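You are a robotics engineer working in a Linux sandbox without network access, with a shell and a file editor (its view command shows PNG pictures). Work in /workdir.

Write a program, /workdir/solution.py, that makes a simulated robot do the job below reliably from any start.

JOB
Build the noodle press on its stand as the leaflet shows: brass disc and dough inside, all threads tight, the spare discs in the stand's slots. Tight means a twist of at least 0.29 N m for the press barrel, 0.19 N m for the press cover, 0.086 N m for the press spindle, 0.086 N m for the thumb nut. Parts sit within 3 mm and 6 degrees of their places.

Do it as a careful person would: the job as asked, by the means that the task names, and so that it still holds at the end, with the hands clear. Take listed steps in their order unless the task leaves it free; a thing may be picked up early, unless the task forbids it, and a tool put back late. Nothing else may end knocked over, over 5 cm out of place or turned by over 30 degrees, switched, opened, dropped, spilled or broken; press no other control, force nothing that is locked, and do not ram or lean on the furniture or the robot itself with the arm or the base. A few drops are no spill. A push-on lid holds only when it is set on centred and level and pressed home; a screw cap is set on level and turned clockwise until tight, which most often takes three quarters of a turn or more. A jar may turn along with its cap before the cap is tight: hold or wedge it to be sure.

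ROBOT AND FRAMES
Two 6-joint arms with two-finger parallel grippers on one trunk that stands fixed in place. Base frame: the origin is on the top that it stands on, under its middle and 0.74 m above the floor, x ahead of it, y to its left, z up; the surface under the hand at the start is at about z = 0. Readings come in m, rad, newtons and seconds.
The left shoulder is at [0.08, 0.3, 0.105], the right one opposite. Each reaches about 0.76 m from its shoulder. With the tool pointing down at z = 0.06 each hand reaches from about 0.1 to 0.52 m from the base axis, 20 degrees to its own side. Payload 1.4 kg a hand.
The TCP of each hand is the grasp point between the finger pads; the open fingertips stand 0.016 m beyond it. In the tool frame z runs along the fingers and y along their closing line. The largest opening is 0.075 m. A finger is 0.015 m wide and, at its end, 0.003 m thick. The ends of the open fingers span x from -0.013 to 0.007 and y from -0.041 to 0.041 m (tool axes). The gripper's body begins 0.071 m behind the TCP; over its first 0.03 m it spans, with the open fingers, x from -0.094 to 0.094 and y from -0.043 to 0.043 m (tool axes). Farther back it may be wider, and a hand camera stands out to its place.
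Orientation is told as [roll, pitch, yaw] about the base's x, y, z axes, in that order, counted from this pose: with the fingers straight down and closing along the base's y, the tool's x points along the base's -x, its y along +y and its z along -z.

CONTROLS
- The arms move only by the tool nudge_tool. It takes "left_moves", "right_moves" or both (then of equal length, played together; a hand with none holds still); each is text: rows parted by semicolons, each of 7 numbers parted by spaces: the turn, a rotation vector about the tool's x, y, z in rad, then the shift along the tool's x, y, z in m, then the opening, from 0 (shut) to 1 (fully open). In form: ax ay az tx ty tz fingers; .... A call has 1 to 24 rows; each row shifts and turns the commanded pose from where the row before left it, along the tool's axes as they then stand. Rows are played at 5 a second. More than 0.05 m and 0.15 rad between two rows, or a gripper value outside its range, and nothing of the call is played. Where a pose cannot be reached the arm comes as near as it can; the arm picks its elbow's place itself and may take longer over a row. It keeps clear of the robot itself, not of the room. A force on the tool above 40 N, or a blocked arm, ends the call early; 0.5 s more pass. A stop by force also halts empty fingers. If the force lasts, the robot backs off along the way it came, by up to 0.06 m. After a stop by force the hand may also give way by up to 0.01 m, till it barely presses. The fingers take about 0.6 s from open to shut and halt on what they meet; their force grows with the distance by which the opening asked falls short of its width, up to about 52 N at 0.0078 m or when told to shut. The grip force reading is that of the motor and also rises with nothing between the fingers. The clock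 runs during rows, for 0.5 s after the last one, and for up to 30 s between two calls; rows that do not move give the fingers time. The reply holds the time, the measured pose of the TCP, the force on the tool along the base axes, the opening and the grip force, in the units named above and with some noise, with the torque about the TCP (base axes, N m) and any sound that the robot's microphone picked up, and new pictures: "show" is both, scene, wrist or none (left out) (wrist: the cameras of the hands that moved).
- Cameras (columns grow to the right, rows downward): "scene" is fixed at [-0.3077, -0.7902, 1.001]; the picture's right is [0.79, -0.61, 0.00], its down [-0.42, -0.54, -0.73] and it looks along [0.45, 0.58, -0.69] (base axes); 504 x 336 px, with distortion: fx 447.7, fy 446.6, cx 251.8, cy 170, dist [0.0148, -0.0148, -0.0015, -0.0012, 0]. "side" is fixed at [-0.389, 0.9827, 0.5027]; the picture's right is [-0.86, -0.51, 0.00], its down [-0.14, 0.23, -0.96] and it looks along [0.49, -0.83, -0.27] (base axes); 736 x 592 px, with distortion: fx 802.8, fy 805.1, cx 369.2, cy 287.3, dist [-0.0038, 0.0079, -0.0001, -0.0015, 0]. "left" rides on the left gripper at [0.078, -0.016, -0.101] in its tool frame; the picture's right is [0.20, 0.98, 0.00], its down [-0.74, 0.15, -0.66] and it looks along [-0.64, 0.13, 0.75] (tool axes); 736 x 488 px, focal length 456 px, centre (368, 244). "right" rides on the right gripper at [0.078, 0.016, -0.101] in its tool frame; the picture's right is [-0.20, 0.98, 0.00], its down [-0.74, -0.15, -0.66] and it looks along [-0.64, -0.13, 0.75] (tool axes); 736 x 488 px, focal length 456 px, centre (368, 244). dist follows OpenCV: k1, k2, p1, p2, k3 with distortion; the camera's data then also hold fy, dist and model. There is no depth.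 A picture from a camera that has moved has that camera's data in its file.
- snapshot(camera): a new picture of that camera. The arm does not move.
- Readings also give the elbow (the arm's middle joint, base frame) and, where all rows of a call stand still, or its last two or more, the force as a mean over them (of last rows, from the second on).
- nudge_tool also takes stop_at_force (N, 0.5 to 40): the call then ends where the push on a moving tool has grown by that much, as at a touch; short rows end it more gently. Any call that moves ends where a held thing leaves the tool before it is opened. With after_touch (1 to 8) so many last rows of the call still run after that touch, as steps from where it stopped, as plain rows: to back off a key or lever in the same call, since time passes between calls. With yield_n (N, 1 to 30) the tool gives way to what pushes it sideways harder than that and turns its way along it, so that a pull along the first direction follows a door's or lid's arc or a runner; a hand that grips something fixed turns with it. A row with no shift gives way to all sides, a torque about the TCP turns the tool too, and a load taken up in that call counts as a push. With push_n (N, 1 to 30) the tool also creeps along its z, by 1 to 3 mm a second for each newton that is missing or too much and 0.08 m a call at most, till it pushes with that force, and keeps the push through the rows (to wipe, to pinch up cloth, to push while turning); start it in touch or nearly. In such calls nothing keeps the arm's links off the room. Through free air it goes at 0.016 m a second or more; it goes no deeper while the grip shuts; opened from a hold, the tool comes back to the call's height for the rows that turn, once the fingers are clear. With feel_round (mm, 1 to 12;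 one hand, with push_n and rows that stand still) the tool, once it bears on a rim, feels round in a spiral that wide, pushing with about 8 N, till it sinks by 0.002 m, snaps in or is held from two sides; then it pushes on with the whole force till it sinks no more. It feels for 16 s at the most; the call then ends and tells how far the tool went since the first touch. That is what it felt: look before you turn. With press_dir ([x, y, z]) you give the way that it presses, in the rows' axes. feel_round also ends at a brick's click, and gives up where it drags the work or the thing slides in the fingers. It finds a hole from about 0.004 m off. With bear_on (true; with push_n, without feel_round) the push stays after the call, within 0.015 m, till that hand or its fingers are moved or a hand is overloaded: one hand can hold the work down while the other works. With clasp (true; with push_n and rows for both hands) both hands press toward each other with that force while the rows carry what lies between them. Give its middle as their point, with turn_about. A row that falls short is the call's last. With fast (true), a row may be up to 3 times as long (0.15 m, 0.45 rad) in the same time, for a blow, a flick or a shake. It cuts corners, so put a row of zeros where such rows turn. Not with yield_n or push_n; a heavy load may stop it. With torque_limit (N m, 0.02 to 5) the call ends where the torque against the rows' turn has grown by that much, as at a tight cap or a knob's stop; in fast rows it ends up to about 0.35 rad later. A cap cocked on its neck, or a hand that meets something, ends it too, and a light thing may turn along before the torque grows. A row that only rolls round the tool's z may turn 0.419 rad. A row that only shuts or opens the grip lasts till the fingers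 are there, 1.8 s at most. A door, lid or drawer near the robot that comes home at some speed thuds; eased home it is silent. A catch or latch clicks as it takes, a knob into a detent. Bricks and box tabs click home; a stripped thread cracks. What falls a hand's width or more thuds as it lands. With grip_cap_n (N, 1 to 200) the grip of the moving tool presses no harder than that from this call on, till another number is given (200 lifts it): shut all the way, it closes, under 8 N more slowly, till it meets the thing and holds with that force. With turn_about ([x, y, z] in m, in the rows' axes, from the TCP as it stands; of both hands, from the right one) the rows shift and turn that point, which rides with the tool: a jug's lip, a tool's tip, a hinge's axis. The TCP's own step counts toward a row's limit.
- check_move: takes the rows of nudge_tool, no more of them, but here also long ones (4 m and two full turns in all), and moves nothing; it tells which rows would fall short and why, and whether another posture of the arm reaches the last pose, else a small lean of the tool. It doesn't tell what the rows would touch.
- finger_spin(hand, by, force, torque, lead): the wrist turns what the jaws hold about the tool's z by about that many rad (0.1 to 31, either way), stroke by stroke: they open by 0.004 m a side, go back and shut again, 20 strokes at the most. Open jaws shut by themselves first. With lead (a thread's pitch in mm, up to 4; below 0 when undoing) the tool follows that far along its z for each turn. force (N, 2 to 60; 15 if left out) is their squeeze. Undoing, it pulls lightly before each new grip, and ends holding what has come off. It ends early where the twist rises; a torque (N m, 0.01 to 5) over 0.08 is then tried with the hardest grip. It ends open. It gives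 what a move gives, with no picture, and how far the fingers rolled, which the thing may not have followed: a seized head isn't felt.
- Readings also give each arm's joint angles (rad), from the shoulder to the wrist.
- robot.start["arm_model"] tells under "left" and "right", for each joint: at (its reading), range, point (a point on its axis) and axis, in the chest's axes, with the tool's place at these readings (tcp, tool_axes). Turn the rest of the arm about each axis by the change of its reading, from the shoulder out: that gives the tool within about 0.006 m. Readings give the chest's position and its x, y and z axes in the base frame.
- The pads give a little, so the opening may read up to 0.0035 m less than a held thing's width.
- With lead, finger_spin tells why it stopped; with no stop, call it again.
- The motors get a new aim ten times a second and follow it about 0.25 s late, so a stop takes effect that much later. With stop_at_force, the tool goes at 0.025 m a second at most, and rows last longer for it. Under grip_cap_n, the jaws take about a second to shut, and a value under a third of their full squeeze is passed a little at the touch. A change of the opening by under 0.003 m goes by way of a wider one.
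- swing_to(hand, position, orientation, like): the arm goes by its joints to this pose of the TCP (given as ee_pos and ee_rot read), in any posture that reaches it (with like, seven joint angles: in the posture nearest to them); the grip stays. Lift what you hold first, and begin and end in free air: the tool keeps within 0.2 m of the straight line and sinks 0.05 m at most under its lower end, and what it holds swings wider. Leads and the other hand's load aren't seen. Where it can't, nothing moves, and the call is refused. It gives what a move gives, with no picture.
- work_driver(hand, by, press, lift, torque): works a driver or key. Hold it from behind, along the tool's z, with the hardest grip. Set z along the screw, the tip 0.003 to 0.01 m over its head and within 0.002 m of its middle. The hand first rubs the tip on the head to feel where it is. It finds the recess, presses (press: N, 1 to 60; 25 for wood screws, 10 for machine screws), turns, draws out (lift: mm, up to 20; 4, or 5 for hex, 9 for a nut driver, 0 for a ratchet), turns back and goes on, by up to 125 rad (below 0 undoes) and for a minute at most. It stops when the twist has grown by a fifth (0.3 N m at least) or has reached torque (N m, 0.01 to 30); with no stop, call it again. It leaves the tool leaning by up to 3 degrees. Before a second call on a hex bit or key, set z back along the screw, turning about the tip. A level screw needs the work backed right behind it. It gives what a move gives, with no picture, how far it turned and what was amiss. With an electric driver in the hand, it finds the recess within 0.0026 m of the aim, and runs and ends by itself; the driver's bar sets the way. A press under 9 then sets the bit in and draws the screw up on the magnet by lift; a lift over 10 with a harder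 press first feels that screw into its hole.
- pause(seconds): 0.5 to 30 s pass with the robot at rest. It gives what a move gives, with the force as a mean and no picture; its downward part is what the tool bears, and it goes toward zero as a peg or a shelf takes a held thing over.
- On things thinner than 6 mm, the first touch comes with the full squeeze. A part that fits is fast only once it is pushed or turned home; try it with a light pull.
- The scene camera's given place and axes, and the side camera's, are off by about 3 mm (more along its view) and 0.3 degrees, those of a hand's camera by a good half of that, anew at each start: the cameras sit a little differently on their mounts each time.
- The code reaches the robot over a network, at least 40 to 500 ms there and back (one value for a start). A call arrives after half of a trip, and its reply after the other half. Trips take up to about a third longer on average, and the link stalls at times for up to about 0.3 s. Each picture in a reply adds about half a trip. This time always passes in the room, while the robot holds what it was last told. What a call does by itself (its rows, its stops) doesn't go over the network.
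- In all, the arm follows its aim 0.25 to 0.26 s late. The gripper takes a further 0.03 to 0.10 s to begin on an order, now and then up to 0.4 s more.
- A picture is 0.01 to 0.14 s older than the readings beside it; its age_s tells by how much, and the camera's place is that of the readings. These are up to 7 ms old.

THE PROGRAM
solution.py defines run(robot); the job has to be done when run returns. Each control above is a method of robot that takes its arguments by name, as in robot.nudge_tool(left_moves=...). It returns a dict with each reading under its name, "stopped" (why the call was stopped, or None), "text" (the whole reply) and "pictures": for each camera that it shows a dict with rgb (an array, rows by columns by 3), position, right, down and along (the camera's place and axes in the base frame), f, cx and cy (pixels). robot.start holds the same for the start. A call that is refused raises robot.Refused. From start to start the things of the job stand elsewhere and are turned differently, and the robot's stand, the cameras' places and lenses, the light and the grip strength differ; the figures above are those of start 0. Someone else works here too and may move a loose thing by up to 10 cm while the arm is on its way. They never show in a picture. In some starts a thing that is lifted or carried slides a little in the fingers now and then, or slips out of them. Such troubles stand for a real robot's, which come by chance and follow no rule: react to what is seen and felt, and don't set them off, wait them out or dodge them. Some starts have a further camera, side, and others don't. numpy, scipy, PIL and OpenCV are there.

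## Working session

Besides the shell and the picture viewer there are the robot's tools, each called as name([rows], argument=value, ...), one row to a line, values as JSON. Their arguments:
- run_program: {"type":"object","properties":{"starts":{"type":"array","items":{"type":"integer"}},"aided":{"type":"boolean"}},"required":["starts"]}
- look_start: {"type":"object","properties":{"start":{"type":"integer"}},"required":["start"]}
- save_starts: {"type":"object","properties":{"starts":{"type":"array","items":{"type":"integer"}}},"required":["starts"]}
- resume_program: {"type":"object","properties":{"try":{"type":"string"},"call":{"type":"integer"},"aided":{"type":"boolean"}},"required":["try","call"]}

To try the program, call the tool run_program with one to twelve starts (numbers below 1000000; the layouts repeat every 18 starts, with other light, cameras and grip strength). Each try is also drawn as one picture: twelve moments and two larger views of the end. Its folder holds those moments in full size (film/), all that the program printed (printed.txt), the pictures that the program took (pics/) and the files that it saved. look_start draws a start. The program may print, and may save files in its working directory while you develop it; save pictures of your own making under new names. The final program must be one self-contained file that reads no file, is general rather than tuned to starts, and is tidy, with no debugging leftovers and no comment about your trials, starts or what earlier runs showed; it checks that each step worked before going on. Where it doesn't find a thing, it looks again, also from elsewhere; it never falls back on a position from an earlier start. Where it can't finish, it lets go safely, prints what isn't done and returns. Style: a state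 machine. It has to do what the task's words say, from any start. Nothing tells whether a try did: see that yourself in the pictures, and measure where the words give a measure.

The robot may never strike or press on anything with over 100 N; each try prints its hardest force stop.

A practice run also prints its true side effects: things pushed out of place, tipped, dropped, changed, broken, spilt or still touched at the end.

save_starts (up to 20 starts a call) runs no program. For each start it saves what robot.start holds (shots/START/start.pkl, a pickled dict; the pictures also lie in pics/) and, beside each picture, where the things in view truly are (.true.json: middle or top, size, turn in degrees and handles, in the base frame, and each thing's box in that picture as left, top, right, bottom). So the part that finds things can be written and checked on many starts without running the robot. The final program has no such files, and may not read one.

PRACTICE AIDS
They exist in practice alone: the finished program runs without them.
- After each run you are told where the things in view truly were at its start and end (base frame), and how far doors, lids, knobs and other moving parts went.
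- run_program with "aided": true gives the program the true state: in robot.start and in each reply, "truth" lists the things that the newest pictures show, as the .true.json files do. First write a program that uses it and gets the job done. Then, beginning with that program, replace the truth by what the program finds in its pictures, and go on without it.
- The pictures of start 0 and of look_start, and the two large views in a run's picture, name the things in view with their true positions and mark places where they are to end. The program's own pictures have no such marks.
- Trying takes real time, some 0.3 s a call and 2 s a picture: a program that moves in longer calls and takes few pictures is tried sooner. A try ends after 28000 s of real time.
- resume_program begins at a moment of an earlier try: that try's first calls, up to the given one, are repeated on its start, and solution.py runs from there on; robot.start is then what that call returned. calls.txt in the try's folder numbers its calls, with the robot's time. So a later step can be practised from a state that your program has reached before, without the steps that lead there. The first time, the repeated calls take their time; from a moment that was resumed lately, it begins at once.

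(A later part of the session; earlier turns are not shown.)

```bash
cd /workdir; ls runs | tail -3; ls runs/*061* | head -20; d=$(ls -d runs/*061*/*230* 2>/dev/null | head -1); echo $d; cat mk.sh; sed -n 1,80p dev/harness.py
```

```text
061_start232
061_start236
061_start239
runs/061_start226:
calls.txt
film
film.png
pics
printed.txt
solution.py

runs/061_start227:
calls.txt
film
film.png
pics
printed.txt
solution.py

runs/061_start229:
calls.txt
film
film.png

#!/bin/bash
# mk.sh experiment.py [state.pkl]
cd /workdir
cat src/[1-8]*.py dev/harness.py > solution.py
if [ -n "$2" ]; then python3 -c "
import base64,zlib,sys
print('STATE=%r'%base64.b64encode(open('$2','rb').read()).decode())" >> solution.py; fi
for f in $1; do cat dev/$f.py >> solution.py; done
python3 -m py_compile solution.py
# ---- development harness ----
import pickle,base64,zlib,traceback,time,os
np.set_printoptions(precision=2,suppress=True,linewidth=200)
U=np.array([MM]*3+[DEG]*3)
def tilt(place): return np.arccos(np.clip(place[2,2],-1,1))
class Proxy:
    def __init__(s,r,n=0): s.r=r;s.start=r.start;s.Refused=r.Refused;s.n=n;s.t=r.start.get('time',0);s.truth={};s.note(r.start)
    def note(s,x):
        s.t=x.get('time',s.t)
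        for t in x.get('truth') or []:
            o=s.truth.get(t['name']); s.truth[t['name']]=t
            if o and not (JOB[0] and JOB[0].step and JOB[0].step.name==t['name'] and STATE_[0]!='pick') and 'pakoda' not in t['name'] and norm(np.subtract(o['centre'],t['centre']))>0.0035: dbg('  !! MOVED',t['name'],o['centre'],t['centre'],t['yaw'],t['tilt'])
    def __getattr__(s,k):
        f=getattr(s.r,k)
        def g(**a):
            x=f(**a);s.n+=1;s.note(x);s.last=x
            for line in x.get('text','').split('\n'):
                if k!='check_move' and any(w in line.lower() for w in('sound','heard','stopp','short','reach','clear of')): dbg('  !!',line[:300])
            return x
        return g
P_=None;JOB=[None];BUSY=set();LOG=[];SHOWN=[0]
def dbg(*a):
    LOG.append('%4d %5.0f '%(P_.n,P_.t)+' '.join('%.2f'%x if isinstance(x,(float,np.floating)) else str(x) for x in a))
    open('log.txt','a').write(LOG[-1]+'\n')
def show(tag,views,items,size=None):
    ims=[]
    sh,pl=items[0]; pts=apply(pl,sh.rows[:,:3]); c=(pts.max(0)+pts.min(0))/2; rad=size or max(norm(pts-c,axis=1).max()*1.5,0.035)
    for v in views[-3:]:
        r=rad*v.focal[0]/norm(c-v.eye); sc=160/r; u=v.project(c)
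        M=np.array([[sc,0,160-sc*u[0]],[0,sc,160-sc*u[1]]]); im=cv2.warpAffine(np.ascontiguousarray(v.rgb[:,:,::-1]),M,(320,320),flags=cv2.INTER_CUBIC)
        for k,(s,p) in enumerate(items):
            q,_=v.contour(s,p); q=q[v.sees(q,items[:k]+items[k+1:])]
            for w in v.project(q)*sc+M[:,2]: cv2.circle(im,(int(round(w[0])),int(round(w[1]))),1,[(0,255,0),(255,0,255),(255,255,0)][k%3],-1)
        im=np.ascontiguousarray(im[::-1,::-1]); cv2.putText(im,'%d %s'%(P_.n,tag),(3,14),0,0.5,(0,0,255),1); ims.append(im)
    SHOWN[0]+=1; cv2.imwrite('d%04d_%03d_%s.jpg'%(P_.n,SHOWN[0],tag),np.hstack(ims))
def keep(tag,views,extra):
    o=[]
    for v in views:
        o.append((cv2.imencode('.jpg',v.rgb,[1,97])[1],cv2.imencode('.png',v.free)[1],v.camera,v.focal,v.centre,v.lens))
    seen={}; flatten(JOB[0],seen)
    pickle.dump((o,extra,zlib.compress(pickle.dumps((P_.n,seen,id(JOB[0]),STATE_[0],P_.truth)))),open('k_%s_%d.pkl'%(tag,P_.n),'wb'))
def kept(path):
    o,extra,blob=pickle.load(open(path,'rb')); V=[]
    for r,f,*rest in o:
        v=View.__new__(View); v.rgb=cv2.imdecode(r,1); v.free=cv2.imdecode(f,0); v.camera,v.focal,v.centre,v.lens=rest; v.edge_maps={}; V.append(v)
    job=restore(blob)[0]
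    for v in V: v.blockers=[max(job.arms,key=lambda a:norm(apply(a.tool,a.mount[:3,3])-v.eye)*(1 if a is job.arm else 0.001)).body()] if job.arm else []
    return V,extra,job,pickle.loads(zlib.decompress(blob))[-1]
STATE_=['']
import io
CLS={c.__name__:c for c in(Job,Worker,Room,Eyes,Planner,Calibration)}
def flatten(o,seen):
    if o is P_: return ('@',)
    if isinstance(o,Step): return ('@step',o.name)
    if isinstance(o,Kind): return ('@kind',[k for k in KINDS if KINDS[k] is o][0])
    if isinstance(o,Grip): return ('@grip',tuple(o))
    if type(o).__name__ in CLS:
        if id(o) not in seen: seen[id(o)]=None; seen[id(o)]=(type(o).__name__,{k:flatten(v,seen) for k,v in o.__dict__.items() if k!='troubles'})
        return ('@obj',id(o))
    if isinstance(o,dict): return {k:flatten(v,seen) for k,v in o.items() if k!='pictures'}
    if isinstance(o,(list,tuple)): return [flatten(v,seen) for v in o]
    return o
def inflate(seen,root):
    objs={i:CLS[c].__new__(CLS[c]) for i,(c,d) in seen.items()}
    def f(o):
        if isinstance(o,tuple): return P_ if o[0]=='@' else [s for s in STEPS if s.name==o[1]][0] if o[0]=='@step' else KINDS[o[1]] if o[0]=='@kind' else Grip(*o[1]) if o[0]=='@grip' else objs[o[1]]
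        if isinstance(o,dict): return {k:f(v) for k,v in o.items()}
        return [f(v) for v in o] if isinstance(o,list) else o
    for i,(c,d) in seen.items(): objs[i].__dict__.update(DEFAULTS.get(c,{})); objs[i].__dict__.update(f(d))
    return objs[root]
DEFAULTS={}
HOOKS=[]
def mark(job,state):
    JOB[0]=job; STATE_[0]=state.__name__; seen={}; flatten(job,seen)
    dbg('==',state.__name__,job.step and job.step.name,'real %.0f'%(time.time()-T0))
    if state.__name__ not in('find','wake'): open('state_%d.pkl'%P_.n,'wb').write(zlib.compress(pickle.dumps((P_.n,seen,id(job),state.__name__,P_.truth))))
    for h in HOOKS: h(job,state)
def restore(blob):
    n,seen,root,name,truth=pickle.loads(zlib.decompress(blob))
    if P_: P_.n=n; P_.truth={**truth,**P_.truth}
```

```bash
cd /workdir; cat src/25_parts.py
```

```text
# ---------------------------------------------------------------------------------------------
# The things of the job
# ---------------------------------------------------------------------------------------------

RING, BRASS, BARREL, DOUGH = "six-sided ring", "brass disc", "press barrel", "dough roll"
PISTON, COVER, SPINDLE = "piston", "press cover", "press spindle"
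HANDLE, NUT = "cross handle", "thumb nut"
STEEL, COPPER, BLACK = SPARES = "steel disc", "copper disc", "black disc"

# The board with its rack and its rests for parts. Its frame lies on the table under its middle.
# The stand is loose on it; its frame lies on the floor of its socket.
BOARD = Shape(
    Prism(rectangle(259.6, 599.4), 1.5, 11.7, bevel=2, spacing=6),
    Prism(rectangle(53.7, 88.6, -89.8, 0), 12, 23.1,
          [rectangle(41, 7.2, -89.8, y) for y in (-30, 0, 30)], spacing=4),
    Prism(circle(27.6, 85, -255), 12, 40, [circle(12.9, 85, -255, 20)], spacing=4),
    Prism(circle(24, 10, 165, 20), 12, 20, spacing=4),
    *(Prism(rectangle(8, 36, x, -255), 12, 20, spacing=6) for x in (-70, -20)))
SLOT_Y = {STEEL: -67, COPPER: -97, BLACK: -127}
STAND = Shape(
    Prism(rectangle(110.2, 205.5, 0, -45), -24.6, 0, bevel=4.4, spacing=4),
    Prism(circle(76.25), 0, 6.4, [hexagon(57.35)], spacing=3),
    Prism(rectangle(53.7, 88, 0, -97), 0, 10.7,
          [rectangle(41, 7.2, 0, y) for y in SLOT_Y.values()], spacing=4))
STAND_ON_BOARD = pose([0.04, 0.025, 0.038])
ON_EDGE = about(X, np.pi / 2) @ pose(-MM * Z)
SLOTS = {name: pose([0, y * MM, 0.023]) @ ON_EDGE for name, y in SLOT_Y.items()}
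LAID_OUT = {BRASS: pose([0.01, 0.165, 0.02]), SPINDLE: pose([0.085, -0.255, 0.012]),
            HANDLE: pose([-0.045, -0.255, 0.02]),
            **{name: pose([-0.089, y, 0.035]) @ ON_EDGE
               for name, y in ((STEEL, -0.03), (BLACK, 0), (COPPER, 0.03))}}
PEDESTALS = [LAID_OUT[BRASS], shifted(LAID_OUT[SPINDLE], 0.028 * Z)]  # a disc overhangs these

# What the hands keep away from: the table, the leaflet that leans behind the board, the room that
# the platter takes up beside the board, and the camera's pole between the arms.
TABLE = Shape(Prism(rectangle(3000, 3000), -100, 0, spacing=3000))
LEAFLET = Shape(Prism(rectangle(2, 420, 1), 0, 297, spacing=8))
LEAFLET_ROOM = Shape(Prism(rectangle(100, 430, 46), -20, 300, spacing=600))
LEAFLET_LEAN = pose(5 * MM * Z) @ about(Y, 30 * DEG)
PLATTER = Shape(Prism(rectangle(254, 170, 110, 510), 0, 13, spacing=300),
                Prism(rectangle(215, 130, 110, 510), 13, 42, spacing=300))
POLE = Shape(Prism(circle(110), 0, 45, spacing=500), Prism(circle(70), 45, 250, spacing=500))

PAD = np.array([0, 0, 10]) * MM  # the point between the finger pads that takes a part's axis
FULL_OPENING = 0.075


class Grip(NamedTuple):
    """The tool's pose in a part's frame, the part's width there, how much the grip is disliked, and
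    by how many degrees the part may hang askew in it."""
    tool: np.ndarray
    width: float
    cost: float
    play: float = 0.3

    @property
    def opening(self):
        return min(self.width + 16 * MM, FULL_OPENING)

    def centred(self, held):
        """A part's pose in the tool frame once the fingers have brought it square between them."""
        point = apply(held @ self.tool, PAD)
        return twisted(held, np.r_[-point[1] * Y, turn_onto((held @ self.tool)[:3, 1], Y)], point)

    def fits(self, width):
        return min(0.7 * self.width, self.width - 4.5 * MM) < width < self.width + 4.5 * MM


def side_grips(width, low, high, pitches):
    """Grips across a part's axis, the fingertips down to low or, from the other end, to high."""
    grips = []
    for pitch in np.array(pitches) * DEG:
        beyond = 6 * abs(np.cos(pitch)) + 7 * abs(np.sin(pitch))
        height = low + beyond if np.cos(pitch) >= 0 else high - beyond
        tool = pose(height * MM * Z) @ about(Y, np.pi - pitch) @ pose(-PAD)
        grips.append(Grip(tool, width * MM, 0.6 * abs(np.sin(pitch - 0.1))))
    return grips


class Kind:
    """A part's shape, the grips on it, its squeeze and weight in N, and the turns that leave it the
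    same. A soft part has another shape while it is pinched."""

    def __init__(self, shape, grips, squeeze, weight, turns=24, reversible=False, pinched=None):
        self.shape, self.grips, self.squeeze, self.weight = shape, grips, squeeze, weight
        self.pinched = pinched or shape
        self.middle = shape.rows[:, 2].max() / 2 * Z
        self.symmetries = about(Z, np.arange(turns) * 2 * np.pi / turns)
        self.over = turn_about(shape.prisms[0].corners.mean(0), np.pi * X)
        if reversible:
            self.symmetries = np.concatenate([self.symmetries, self.symmetries @ self.over])
        self.tools = np.array([self.symmetries @ grip.tool for grip in grips])
        rows, chosen = shape.rows, [0]
        points = rows[:, :3] - rows[:, 12:13] * rows[:, 9:12] * np.abs(rows[:, 8:9])
        for _ in range(29):
            chosen.append(norm(points[:, None] - points[chosen], axis=2).min(1).argmax())
        self.corners = points[chosen]


SLANTS = [-60, -45, -30, -20, -10, 0, 8, 15, 22, 30, 37, 45, 52, 60]
OVERTURNED = [120, 135, 150, 165, 180, 195, 210, 225, 240]
DISC = Shape(Prism(circle(46.2), 0, 2))
FACE_GRIP = Grip(pose([0, 0.011, 0.001]) @ about(X, np.pi / 2) @ pose(-PAD), 2 * MM, 0.0)
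RIM_GRIPS = side_grips(46, -1.5, 0, [0, 5, 10, 15])
SPARE_GRIPS = [FACE_GRIP] + [grip._replace(cost=grip.cost + 4, play=4)
                             for grip in RIM_GRIPS + side_grips(46, -6, 0, [-45, -37, 45, 52])]
SQUARE = Prism(rectangle(8.4, 8.4), 83, 93, spacing=1)
KINDS = {
    RING: Kind(Shape(Prism(hexagon(55.8), 0, 16, [circle(48)]),
                     Prism(circle(51), 0, 3.5, [circle(37.9)])),
               side_grips(56, 9, 14, SLANTS[1:-2] + OVERTURNED), 30, 1.0, turns=6),
    BRASS: Kind(DISC, RIM_GRIPS, 15, 0.3, reversible=True),
    BARREL: Kind(Shape(Prism(circle(46.5), 0, 85, [circle(42)])),
                 side_grips(47, 58, 27, SLANTS + [68, -68, 112, 248] + OVERTURNED), 45, 2.2),
    DOUGH: Kind(Shape(Prism(circle(38), 0, 56, bevel=6)),
                side_grips(38, 38, 0, SLANTS + [68]), 2.2, 0.8, reversible=True,
                pinched=Shape(Prism(circle(1) * [39.5, 33], 0, 56, bevel=6))),
    PISTON: Kind(Shape(Prism(circle(39.1), 1.5, 11.5), Prism(circle(12.4), 11.5, 24)),
                 side_grips(12, 13.5, 0, SLANTS) + side_grips(39, 2, 11, OVERTURNED), 20, 0.3),
    COVER: Kind(Shape(Prism(circle(56), 0, 16, bevel=0.6),
                      Prism(circle(21.1), 16, 25.7, [circle(12)], bevel=0.5, spacing=1)),
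                side_grips(56, 3, 14, SLANTS + OVERTURNED), 40, 1.7),
    SPINDLE: Kind(Shape(Prism(circle(9.7), 1, 71), Prism(circle(24.3), 71, 83, spacing=1), SQUARE,
                        Prism(circle(6.1, corners=16), 93, 103, bevel=1, spacing=1)),
                  side_grips(24, 68, 0, SLANTS + [68, -68, 84, -84]), 40, 0.9),
    HANDLE: Kind(Shape(Prism(rectangle(109.8, 20.1), 0, 10.1, [rectangle(10.2, 10.2)], bevel=3.8)),
                 [grip._replace(tool=shifted(grip.tool, x * X), cost=grip.cost + 15 * abs(x))
                  for x in (0, -0.033) for grip in side_grips(20, 2, 0, SLANTS)],
                 30, 0.3, turns=2, reversible=True),
    NUT: Kind(Shape(Prism(circle(26), 0, 12.4, [circle(7.5, corners=24)], bevel=0.5, spacing=1),
                    Dome((24.9, 12.4), (21.3, 16.2), (8.4, 18.6), (0.1, 18.9))),
              side_grips(26, 4, 14, SLANTS + OVERTURNED), 30, 0.5),
    **{name: Kind(DISC, SPARE_GRIPS, 15, 0.3, turns=72, reversible=True) for name in SPARES}}
LOOSE = (BARREL, RING, COVER, DOUGH, PISTON, NUT)
INNER = (BRASS, DOUGH, PISTON)
```

```bash
cd /workdir; cat src/30_vision.py; sed -n 80,140p dev/harness.py
```

```text
# ---------------------------------------------------------------------------------------------
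# Vision: shapes are fitted to the edges in pictures
# ---------------------------------------------------------------------------------------------

PARALLEL = 0.35  # the share of a sought part's edges that any straight line may stand in for


def camera_pose(picture):
    axes = np.c_[picture["right"], picture["down"], picture["along"]]
    return pose(picture["position"], Rotation.from_matrix(axes).as_matrix())


class View:
    """One picture with its camera's pose, a mask of the pixels that show the room, and what stood
    in the way as it was taken."""

    def __init__(self, picture):
        self.focal = np.array([picture["f"], picture.get("fy", picture["f"])])
        self.centre = np.array([picture["cx"], picture["cy"]]) - 0.5
        self.lens = np.vstack([np.c_[np.diag(self.focal), self.centre], Z])
        self.rgb = np.ascontiguousarray(picture["rgb"], np.uint8)
        if "dist" in picture:
            self.rgb = cv2.undistort(self.rgb, self.lens, np.array(picture["dist"], float))
        self.camera = camera_pose(picture)
        self.free = np.zeros(self.rgb.shape[:2], np.uint8)
        self.free[3:-3, 3:-3] = 1
        self.edge_maps, self.blockers = {}, []

    @property
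    @lru_cache(6)
    def lab(self):
        lab = cv2.cvtColor(self.rgb.astype(np.float32) / 255, cv2.COLOR_RGB2Lab)
        return cv2.GaussianBlur(lab, (0, 0), 0.6)

    @property
    def eye(self):
        return self.camera[:3, 3]

    def project(self, points):
        local = (points - self.eye) @ self.camera[:3, :3]
        return local[..., :2] / np.maximum(local[..., 2:], 1e-4) * self.focal + self.centre

    def rays(self, pixels):
        flat = (pixels - self.centre) / self.focal
        return np.concatenate([flat, np.ones_like(flat[..., :1])], -1) @ self.camera[:3, :3].T

    def index(self, pixels):
        rows, columns = self.free.shape
        return (np.clip(pixels[..., 1] + 0.5, 0, rows - 1).astype(int),
                np.clip(pixels[..., 0] + 0.5, 0, columns - 1).astype(int))

    def outline(self, points):
        """A mask of the pixels that a convex body with these corners covers."""
        mask = np.zeros_like(self.free)
        if ((points - self.eye) @ self.camera[:3, 2]).min() > 0.01:
            hull = cv2.convexHull(np.round(self.project(points)).astype(np.int32))
            cv2.fillConvexPoly(mask, hull, 1)
        return mask

    def without(self, things):
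        """The same view with the pixels of these things masked."""
        view = copy(self)
        view.free = self.free.copy()
        for shape, place in things:
            for prism in shape.prisms:
                view.free[self.outline(apply(place, prism.corners)) > 0] = 0
        view.free = cv2.erode(view.free, np.ones((7, 7), np.uint8))
        return view

    def sees(self, points, others=()):
        seen = self.free[self.index(self.project(points))] > 0
        seen[seen] = ~hidden(points[seen], self.eye, [*others, *self.blockers])
        return seen

    def contour(self, shape, place):
        """The shape's edge points that face the camera, with their normals in the picture."""
        points, tangents = shape.contour(apply(inv(place), self.eye))
        points, tangents = apply(place, points), tangents @ place[:3, :3].T
        along = unit(self.project(points + 1e-4 * tangents) - self.project(points))
        return points, np.c_[-along[:, 1], along[:, 0]]

    def edges_near(self, pixels, normals, reach):
        """Offsets along each normal at which the picture has an edge, and how clear each is."""
        steps = np.arange(-reach - 4, reach + 5)
        tangents = np.c_[normals[:, 1], -normals[:, 0]]
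        profile = 0
        for side in (-2, -1, 0, 1, 2):
            grid = (pixels + side * tangents)[:, None] + steps[:, None] * normals[:, None]
            profile += cv2.remap(self.lab, grid.astype(np.float32), None, cv2.INTER_LINEAR,
                                 borderMode=cv2.BORDER_REPLICATE) / 5
        slope = norm(profile[:, 2:] - profile[:, :-2], axis=2) / 2
        before, middle, after = slope[:, 2:-4], slope[:, 3:-3], slope[:, 4:-2]
        rise = np.maximum(middle - np.minimum(slope[:, :-6], slope[:, 6:]), 0)
        peak = (middle >= before) & (middle > after)
        fine = (after - before) / np.maximum(2 * (2 * middle - before - after), 1e-6)
        offsets = steps[4:-4] + np.clip(fine, -0.5, 0.5)
        free = self.free[self.index(pixels[:, None] + offsets[..., None] * normals[:, None])]
        return offsets, peak * free * clearness(rise)

    def edge_map(self, slack):
        """For eight directions and every other pixel: how much more of an edge lies near it than
        all around, in percent."""
        if slack not in self.edge_maps:
            dx, dy = (cv2.Sobel(self.lab, -1, *order, scale=1 / 8) for order in ((1, 0), (0, 1)))
            xx, xy, yy = (cv2.GaussianBlur(cv2.transform(a * b, np.ones((1, 3))), (0, 0), 0.7)
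                          for a, b in ((dx, dx), (dx, dy), (dy, dy)))
            strength = np.sqrt(np.hypot(xx - yy, 2 * xy))
            clear = clearness(np.maximum(strength - 0.8 * cv2.blur(strength, (9, 9)), 0) * 1.5)
            angle = np.arctan2(2 * xy, xx - yy)
            disc = cv2.getStructuringElement(cv2.MORPH_ELLIPSE, (2 * slack + 1,) * 2)
            maps = []
            for k in range(8):
                match = np.clip(2 * np.cos(angle - np.float32(k * np.pi / 4)) - 0.8, 0, 1)
                grown = cv2.dilate((100 * clear * match).astype(np.uint8), disc)
                clutter = cv2.blur(grown, (61, 61))
                maps.append(cv2.GaussianBlur(grown, (0, 0), 0.5 * slack).astype(np.int16) - clutter)
            self.edge_maps[slack] = np.array(maps)[:, ::2, ::2].astype(np.int8)
        return self.edge_maps[slack]


def clearness(rise):
    return rise ** 2 / (rise ** 2 + 1.5 * rise + 1.5)


def direction_bin(normals):
    return np.round(np.arctan2(normals[:, 1], normals[:, 0]) * 8 / np.pi).astype(int) % 8


def rate_moves(views, shape, place, moves, slack, most=200, parallel=1.0):
    """For each small move of a shape: the share of its edges that the pictures bear out. Edges that
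    all run one way count for no more than the share parallel."""
    hits, counts = np.zeros(len(moves)), np.zeros(len(moves))
    for view in views:
        points, normals = view.contour(shape, place)
        stride = len(points) // most + 1
        points = np.c_[points, np.ones(len(points))][::stride].astype(np.float32)
        matrices = (view.lens @ inv(view.camera)[:3] @ moves).astype(np.float32)
        across, down, depth = matrices.transpose(1, 0, 2) @ points.T
        depth = np.maximum(depth, 1e-4)
        free = view.free[::2, ::2]
        height, width = free.shape
        pixels = (np.clip(down / depth / 2 + 0.5, 0, height - 1).astype(np.int32) * width
                  + np.clip(across / depth / 2 + 0.5, 0, width - 1).astype(np.int32))
        bins = direction_bin(normals[::stride])
        alike = (np.abs(normals[::stride] @ normals[::stride].T) > 0.97).mean(1)
        found = view.edge_map(slack).take(pixels + bins * free.size)
        free = free.take(pixels).astype(np.int8)
        weights = np.minimum(parallel / alike, 1, dtype=np.float32)
        hits += (found * free) @ weights / weights.sum() / 100
        counts += free.mean(1)
    return hits / (counts + 0.5)


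def rate_place(views, shape, place, slack):
    return rate_moves(views, shape, place, np.eye(4)[None], slack, parallel=PARALLEL)[0]


class Fit:
    """Fits a shape's pose to pictures, starting from a guess with a known covariance.

    place is the result, information what the pictures tell of it (for twists about the pivot),
    score the share of its edges that were found, and count how many were looked for.
    """

    def __init__(self, views, shape, guess, covariance, reaches=(6, 3), others=(), pivot=None,
                 start=None):
        self.pivot = guess[:3, 3] if pivot is None else pivot
        self.place = guess if start is None else start
        self.information, self.score, self.count = np.zeros((6, 6)), 0.0, 0
        prior = inv(covariance)
        for reach in reaches:
            found = [self.sample(view, shape, reach, others) for view in views]
            found = [sample for sample in found if sample]
            if not found:
                self.score, self.count = 0.0, 0
                return
            slopes, offsets, weights = (np.vstack(column) for column in zip(*found))
            gone, step = twist_between(guess, self.place, self.pivot), np.zeros(6)
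            for spread in np.geomspace(reach / 2, max(0.7, reach / 5), 8):
                misses = offsets - (slopes @ step)[:, None]
                likely = weights * np.exp(-0.5 * (misses / spread) ** 2)
                share = likely / (likely.sum(1, keepdims=True) + 0.25) / (1.5 * spread) ** 2
                self.information = (slopes.T * share.sum(1)) @ slopes
                pull = slopes.T @ (share * offsets).sum(1) - prior @ gone
                step = np.linalg.solve(self.information + prior, pull)
            self.place = twisted(self.place, step, self.pivot)
            self.score, self.count = likely.max(1).mean(), len(slopes)

    @property
    def merit(self):
        return self.score * self.count / (self.count + 20)

    @property
    def evidence(self):
        """How many more edge points were found than chance would have."""
        return (self.score - 0.25) * self.count

    def sample(self, view, shape, reach, others):
        points, normals = view.contour(shape, self.place)
        seen = view.sees(points, others)
        if not seen.any():
            return None
        points, normals = points[seen], normals[seen]
        pixels = view.project(points)
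        push = np.stack([((view.project(points + 1e-5 * axis) - pixels) * normals).sum(1) / 1e-5
                         for axis in (X, Y, Z)], 1)
        slopes = np.c_[push, np.cross(points - self.pivot, push)]
        return (slopes, *view.edges_near(pixels, normals, reach))


def spread(shift_mm, turn_deg, axes=np.eye(3)):
    """The covariance of a twist with these deviations along and about the given axes."""
    both = np.kron(np.eye(2), axes[:3, :3])
    deviations = np.r_[np.ones(3) * shift_mm * MM, np.ones(3) * turn_deg * DEG]
    return both @ np.diag(deviations ** 2) @ both.T


def search(views, shape, guess, covariance, pivot, others=(), slack=5, count=3000):
    """Like a Fit, for a guess that may be too far off: it starts from the best of many moves."""
    twists = np.random.default_rng(0).multivariate_normal(np.zeros(6), covariance, count)
    moves = twisted(np.eye(4), twists, pivot)
    best = np.argsort(-rate_moves(views, shape, guess, moves, slack))[:4]
    fits = [Fit(views, shape, guess, 3 * covariance, (2 * slack + 2, slack + 2, 4, 2), others,
                pivot, start) for start in (guess, *(moves[best] @ guess))]
    return max(fits, key=lambda fit: fit.merit)


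def trace(views, shape, guess, covariance, pivot, others):
    """A Fit, with a search to follow where it finds too little."""
    fit = Fit(views, shape, guess, covariance, (6, 4, 2), others, pivot)
    if fit.score > 0.42 or fit.count < 30:
        return fit
    wider = search(views, shape, guess, covariance, pivot, others)
    return wider if wider.merit > fit.merit + 0.04 else fit


    if P_: P_.n=n; P_.truth={**truth,**P_.truth}
    job=inflate(seen,root); job.troubles=(Setback,P_.Refused) if P_ else (Setback,); return job,getattr(job,name)
def tell(*names):
    o=[]
    for n in names:
        t=P_.truth.get(n)
        if t: o+=[n[-7:],(np.array(t['centre'][:2]+t['foot_top_z'])*1e3).round().astype(int),'yaw %d tilt %d'%(t['yaw'],t['tilt'])]
    if o: dbg('  TRUTH',*o)
T0=time.time()
SENT=[];_send=Arm.send
def send_(s,commands,**k):
    before=s.angles
    try: return _send(s,commands,**k)
    finally:
        with open('sent.pkl','ab') as f: pickle.dump((P_.n,s.hand,getattr(s,'load',None),STATE_[0],np.array(commands),before,s.angles,s.aim,{q:s.reply[s.hand+'_'+q] for q in('wrist_force','torque','grip_width','grasp_force')}),f)
Arm.send=send_
def run(robot):
    global P_
    P_=Proxy(robot)
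    try:
        if 'STATE' in globals(): job,state=restore(base64.b64decode(STATE))
        else: job=Job(P_); state=job.wake
        job.run(state)
    except Exception: dbg(traceback.format_exc()); print(LOG[-1][-200:])
    dbg('real',time.time()-T0,'cpu',time.process_time())
```

```bash
cd /workdir; cat runs/061_start230/printed.txt | cut -c1-150; grep -h "refit cross handle" runs/0[45]*/log.txt runs/060*/log.txt | awk '{print $6}' | sort -n | uniq -c | head -40
```

```text
Setback in pick: the cross handle isn't where it was
Setback in pick: the cross handle isn't where it was
Setback in pick: the cross handle isn't where it was
Setback in pick: the cross handle isn't where it was
Setback in pick: the cross handle isn't where it was
Setback in pick: the cross handle isn't where it was
Setback in pick: the cross handle isn't where it was
Setback in pick: the cross handle isn't where it was
Setback in pick: the cross handle isn't where it was
Not done: cross handle, thumb nut, steel disc, copper disc, black disc
      1 0.27
      1 0.37
      2 0.38
      2 0.40
      1 0.41
      1 0.42
      2 0.43
      2 0.44
      2 0.45
      1 0.46
      2 0.47
      1 0.48
      2 0.49
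      6 0.51
      2 0.53
      2 0.54
      1 0.56
      1 0.58
      1 0.61
      1 0.63
      3 0.71
      1 0.76
      1 0.78
```

```bash
cd /workdir; grep -h -B1 "SETBACK.*isn't where it was" runs/0[3-6]*/log.txt | grep refit | cut -c1-120; echo; grep -h "refit" runs/0[5-6]*/log.txt | awk '{for(i=4;i<=NF;i++) if($i ~ /^0\.[0-9]+$/){print $i; break}}' | sort -n | uniq -c | head -16; cat src/55_hand.py
```

```text
 341   510 refit press barrel 0.18 102 [-7.29  0.15  0.26 -0.25  0.25  2.94]
 530   845 refit press barrel 0.18 102 [-9.83  4.27 -0.43 -0.06 -0.   -0.53]
 787  1161 refit cross handle 0.03 218 [ 3.26 -5.37  0.78 -0.19  0.08  1.44]
 168   244 refit press barrel 0.09 280 [-0.55 -3.25  0.34  0.04 -0.02 -5.46]
 910  1221 refit thumb nut 0.27 98 [-1.31  1.1   0.3   0.63  3.16  0.41]
 929  1243 refit thumb nut 0.27 102 [ 0.84  2.5   1.53  2.43 -3.11  0.49]
 947  1266 refit thumb nut 0.26 97 [-2.84  0.65  0.84 -0.89  2.9  -0.44]
 845  1250 refit thumb nut 0.20 162 [ 7.46  9.01  0.07  0.09 -0.16 -2.6 ]
 295   428 refit dough roll 0.04 78 [-1.2  -7.   -0.08  0.02  0.02 -0.1 ]
 332   397 refit black disc 0.11 106 [ 2.1   0.18 -0.38  0.21 -0.01 -1.72]
 168   250 refit brass disc 0.14 118 [ 4.88 -9.22 -0.   -0.06 -0.02  0.15]
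 268   383 refit steel disc 0.29 120 [-2.61 -4.03  0.17  1.23  0.1   2.43]
 371   450 refit black disc 0.28 98 [-0.44 -4.86 -0.61  0.13 -0.01 -0.16]
 473   578 refit black disc 0.24 110 [ 1.36  0.33  1.12  0.53 -1.94  0.15]
 686   849 refit black disc 0.28 106 [ 2.79  1.11 -0.29 -0.55  5.19 -0.25]
 289   382 refit brass disc 0.23 56 [-0.5  -9.65 -7.11 -1.46 -2.4  -1.48]
 426   546 refit black disc 0.25 90 [-0.64  0.15 -0.03 -0.3   0.01 -1.11]
 450   580 refit black disc 0.29 33 [-2.54  2.51 -2.04 -1.24 -1.52 -0.07]
 319   399 refit steel disc 0.28 78 [ 0.1   2.81 -5.74 -0.81  0.38 -0.32]
 421   525 refit steel disc 0.08 118 [-1.38 -3.92 -1.65 -2.02 -0.22  0.37]
 227   315 refit steel disc 0.15 106 [ 1.06  8.08 -0.31 -0.08 -0.01  0.42]
 284   342 refit brass disc 0.23 108 [ 3.43 -4.52  3.98  1.66 -0.24  1.06]
 604   890 refit press cover 0.28 134 [ 2.06  0.8  -1.69  0.44  0.98 -0.85]
1673  2847 refit thumb nut 0.15 146 [ 1.84  4.94 -0.49 -0.04  0.03  1.03]
1690  2878 refit thumb nut 0.27 143 [ 2.   -6.53  1.5  -2.13  0.42 -0.28]
 167   209 refit press barrel 0.11 231 [-1.37 -7.42 -0.32  0.39 -0.24 -0.54]
  90   155 refit six-sided ring 0.03 278 [ 2.95 -4.89 -0.13 -0.04  0.08 -0.09]
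 711  1172 refit cross handle 0.27 218 [-0.42 -0.74  0.92  0.31 -0.01  0.31]

      1 0.27
      1 0.35
      1 0.37
      2 0.38
      3 0.39
      4 0.40
      2 0.41
      1 0.42
      4 0.43
      2 0.44
      4 0.45
      8 0.46
      5 0.47
      4 0.48
      6 0.49
     10 0.50
class Worker(Arm):
    """An arm that knows the room and the other arm, and keeps clear of them."""

    def __init__(self, robot, hand):
        super().__init__(robot, hand)
        self.room, self.other = None, None

    def balls(self, angles, opening=None, loaded=False):
        opening = max(self.opening, self.width) if opening is None else opening
        finger = FINGER_BALLS + [0, opening / 2, 0, 0]
        local = np.vstack([finger, finger * [1, -1, 1, 1], HAND_BALLS])
        local[:, 1] *= -SIDE[self.hand]
        if loaded and self.load:
            corners = apply(self.held, KINDS[self.load].corners)
            local = np.vstack([np.c_[corners, np.zeros(len(corners))], local])
        _, points, axes = chain(self.hand, angles + self.calibration.values[:6])
        links = [points[4] + 0.06 * axes[4], *np.linspace(points[3], points[2], 5)[:-1],
                 *np.linspace(points[2], points[1], 5), points[0] * [1, 1, 0.25]]
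        centres = [apply(self.calibration.tool(angles), local[:, :3]),
                   apply(self.calibration.ends()[0], np.stack(links, -2))]
        return Balls(np.concatenate(centres, -2), np.r_[local[:, 3], LINK_RADII])

    def body(self):
        return self.balls(self.angles, self.width), np.eye(4)

    def gaps(self, angles, opening=None, without=(), beside=None, loaded=False):
        """How far the arm stays from each obstacle, from itself, and from the other arm, which
        stands where it is or at each of the joint angles in beside."""
        centres, radii = self.balls(angles, opening, loaded)
        free, free_radii = centres[..., :-UPRIGHT_LINKS, :], radii[:-UPRIGHT_LINKS]
        upright = centres[..., -UPRIGHT_LINKS:, :], radii[-UPRIGHT_LINKS:]
        guard = apply(self.calibration.tool(angles), GUARD_BALLS[:, :3] * [1, -SIDE[self.hand], 1])
        gaps = [(shape.distance(apply(inv(place), free)) - free_radii).min(-1)
                for shape, place in self.room.obstacles(without)]
        gaps += [ball_gaps(centres[..., :-len(LINK_RADII), :], radii[:-len(LINK_RADII)], *upright),
                 ball_gaps(guard, GUARD_BALLS[:, 3], *upright)]
        gaps += [ball_gaps(free, free_radii, *self.other.balls(posture, loaded=True)) - 12 * MM
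                 for posture in ([self.other.aim] if beside is None else beside)]
        return np.stack(gaps, -1)

    def dislike(self, tools, opening=None, without=(), beside=None):
        """A cost for each tool pose: for joints near their ends and for things near the arm."""
        angles = self.calibration.angles(tools)
        margin = self.calibration.margin(angles)
        cost, able = np.full(margin.shape, np.inf), margin > 0.05
        if able.any():
            gaps = np.maximum(self.gaps(angles[able], opening, without, beside), -2 * MM)
            crowding = np.where(gaps > -2 * MM, 2 * np.exp(-gaps / (4 * MM)), np.inf).sum(-1)
            cost[able] = (crowding + 3 * np.exp(-margin[able] / 0.08)
                          + 0.15 * norm(angles[able][:, 4:], axis=-1))
        return cost

    def berth(self, path):
        """How far a path keeps from things, but for leaving and reaching close quarters."""
        fine = np.vstack([np.linspace(a, b, 2, endpoint=False)
                          for a, b in zip([self.aim, *path], path)] + [path[-1]])
        tools = chain(self.hand, fine)[0]
        wrists = apply(tools, -WRIST_TO_TCP) - shoulder(self.hand)
        if (self.calibration.margin(path).min() < min(self.calibration.margin(self.aim), 0)
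                or norm(wrists[:, :2], axis=1).min() < 0.05):
            return -np.inf
        kept = gaps = self.gaps(fine, loaded=True)
        for end in (0, -1):
            away = norm((tools - tools[end])[:, :3, 3], axis=1)[:, None] + 1e-4
            kept = np.maximum(kept, (gaps - gaps[end] + 0.3 * np.abs(gaps[end]) + MM) / (6 * away))
        return kept.min()

    def toll(self, path):
        """A path's length in rows, and more for skimming the ground, where things get moved."""
        centres, radii = self.balls(np.array([self.aim, *path]), loaded=True)
        lowest = (centres[..., 2] - radii)[:, :-len(LINK_RADII)].min(1)
        strides = norm(np.diff(centres[:, 0, :2], axis=0), axis=1)
        return len(path) + 100 * strides[lowest[1:] + lowest[:-1] < 0.21].sum()

    def retreats(self, angles):
        """These joint angles, and some that draw the tool up or back from there."""
        tool = self.calibration.tool(angles)
        back = self.calibration.angles(shifted(tool @ pose(-0.07 * Z), 0.01 * Z))
        return [angles, self.raised(back, 0),
                *(self.raised(angles, height) for height in (0.04, 0.09, 0.15, 0.22))]

    def clear_ways(self, goal):
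        """Paths over and round things, the best first. Where all are tight it varies the roomiest,
        and by and by makes do with less room at less speed."""
        rng, tight = np.random.default_rng(0), []
        ways = [(a, (a + b) / 2, b) for a in self.retreats(self.aim) for b in self.retreats(goal)]
        for wanted in np.geomspace(25, 6, 12) * MM:
            paths = [(self.paced([self.aim, *way, goal]), way) for way in ways]
            for path, way in sorted(paths, key=lambda pair: self.toll(pair[0])):
                berth = self.berth(path)
                if berth > wanted:
                    dbg("way", berth / MM, wanted < 0.025, len(path))
                    yield self.paced([self.aim, *way, goal], min(berth / 0.025, 1))
                else:
                    tight.append((berth, way))
            best, tight = best_first(tight)[:6], []
            ways = best + list(rng.normal(best * 5, 8 * wanted))

    def way_to(self, goal):
        if self.gaps(goal, loaded=True).min() > -3 * MM:
            for path in islice(self.clear_ways(goal), 12):
                if not self.guarded(path):
                    return path
        raise Setback("no clear way for the %s arm" % self.hand)

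    def travel(self, tool):
        goal = self.solve(tool)
        if norm(goal - self.aim) > 0.02:
            self.follow(self.way_to(goal))

    def travel_to_best(self, tools, costs):
        """Goes to the least disliked of some poses to which there is a way; tells if it did."""
        for index in np.argsort(costs)[:min(4, np.isfinite(costs).sum())]:
            try:
                path = self.way_to(self.solve(tools[index]))
            except Setback:
                continue
            self.follow(path)
            return True
        return False

    def raised(self, angles, height, margin=0.15):
        """The joint angles with the tool so much higher, tipped outward as far as that needs."""
        tool = shifted(self.calibration.tool(angles), height * Z)
        tips = np.outer(np.arange(0, 1.3, 0.02), [np.sin(angles[0]), -np.cos(angles[0]), 0])
        choices = self.calibration.angles(turn_about(tool[:3, 3], tips) @ tool)
        return choices[np.minimum(self.calibration.margin(choices), margin).argmax()]

    def lift(self, height):
        heights = eased(int(height / 0.009 + 2)) * height
        self.follow([self.raised(self.aim, up, np.clip(self.calibration.margin(self.aim), 0, 0.05))
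                     for up in heights])

    def polar(self, reach, bearing, height, pitch, yaw=0):
        """A tool pose told from the arm's foot; bearing and yaw count outward, in degrees."""
        tool = (pose(shoulder(self.hand) * [1, 1, 0]) @ about(Z, SIDE[self.hand] * bearing * DEG)
                @ pose([reach, 0, height]) @ about(Z, SIDE[self.hand] * yaw * DEG)
                @ about(Y, np.pi - pitch * DEG))
        return self.calibration.tool(self.raised(self.calibration.angles(tool), 0, 0.04))

    @property
    def parked(self):
        return self.polar(0.25, 0, 0.2, 25)

    def park(self):
        self.travel(self.parked)

    def view_from(self, point, distances, pitches, yaws, slant=35, beside=None, floor=0.11):
        """Goes where the camera sees a point, slant degrees off the tool's axis, if it can."""
        eye, bearing = self.mount[:3, 3], heading(point - shoulder(self.hand))
        ray = np.sin(slant * DEG) * unit(-eye * [1, 1, 0]) + np.cos(slant * DEG) * Z
        distance, pitch, yaw = np.reshape(np.meshgrid(distances, pitches, yaws), (3, -1))
        tools = (pose(point) @ about(Z, bearing + yaw * DEG) @ about(Y, np.pi - pitch * DEG)
                 @ pose(-eye - np.outer(distance, ray)))
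        costs = self.dislike(tools, beside=beside) + 8 * distance + pitch * DEG
        things = [*self.room.things(), self.other.body()]
        for index in np.flatnonzero(np.isfinite(costs)):
            camera = apply(tools[index], eye)
            before = point + 0.05 * unit(camera - point) + 0.015 * np.array([X, -X, Y, -Y])
            costs[index] += hidden(before, camera, things).sum()
        return self.travel_to_best(tools, np.where(tools[:, 2, 3] > floor, costs, np.inf))
```

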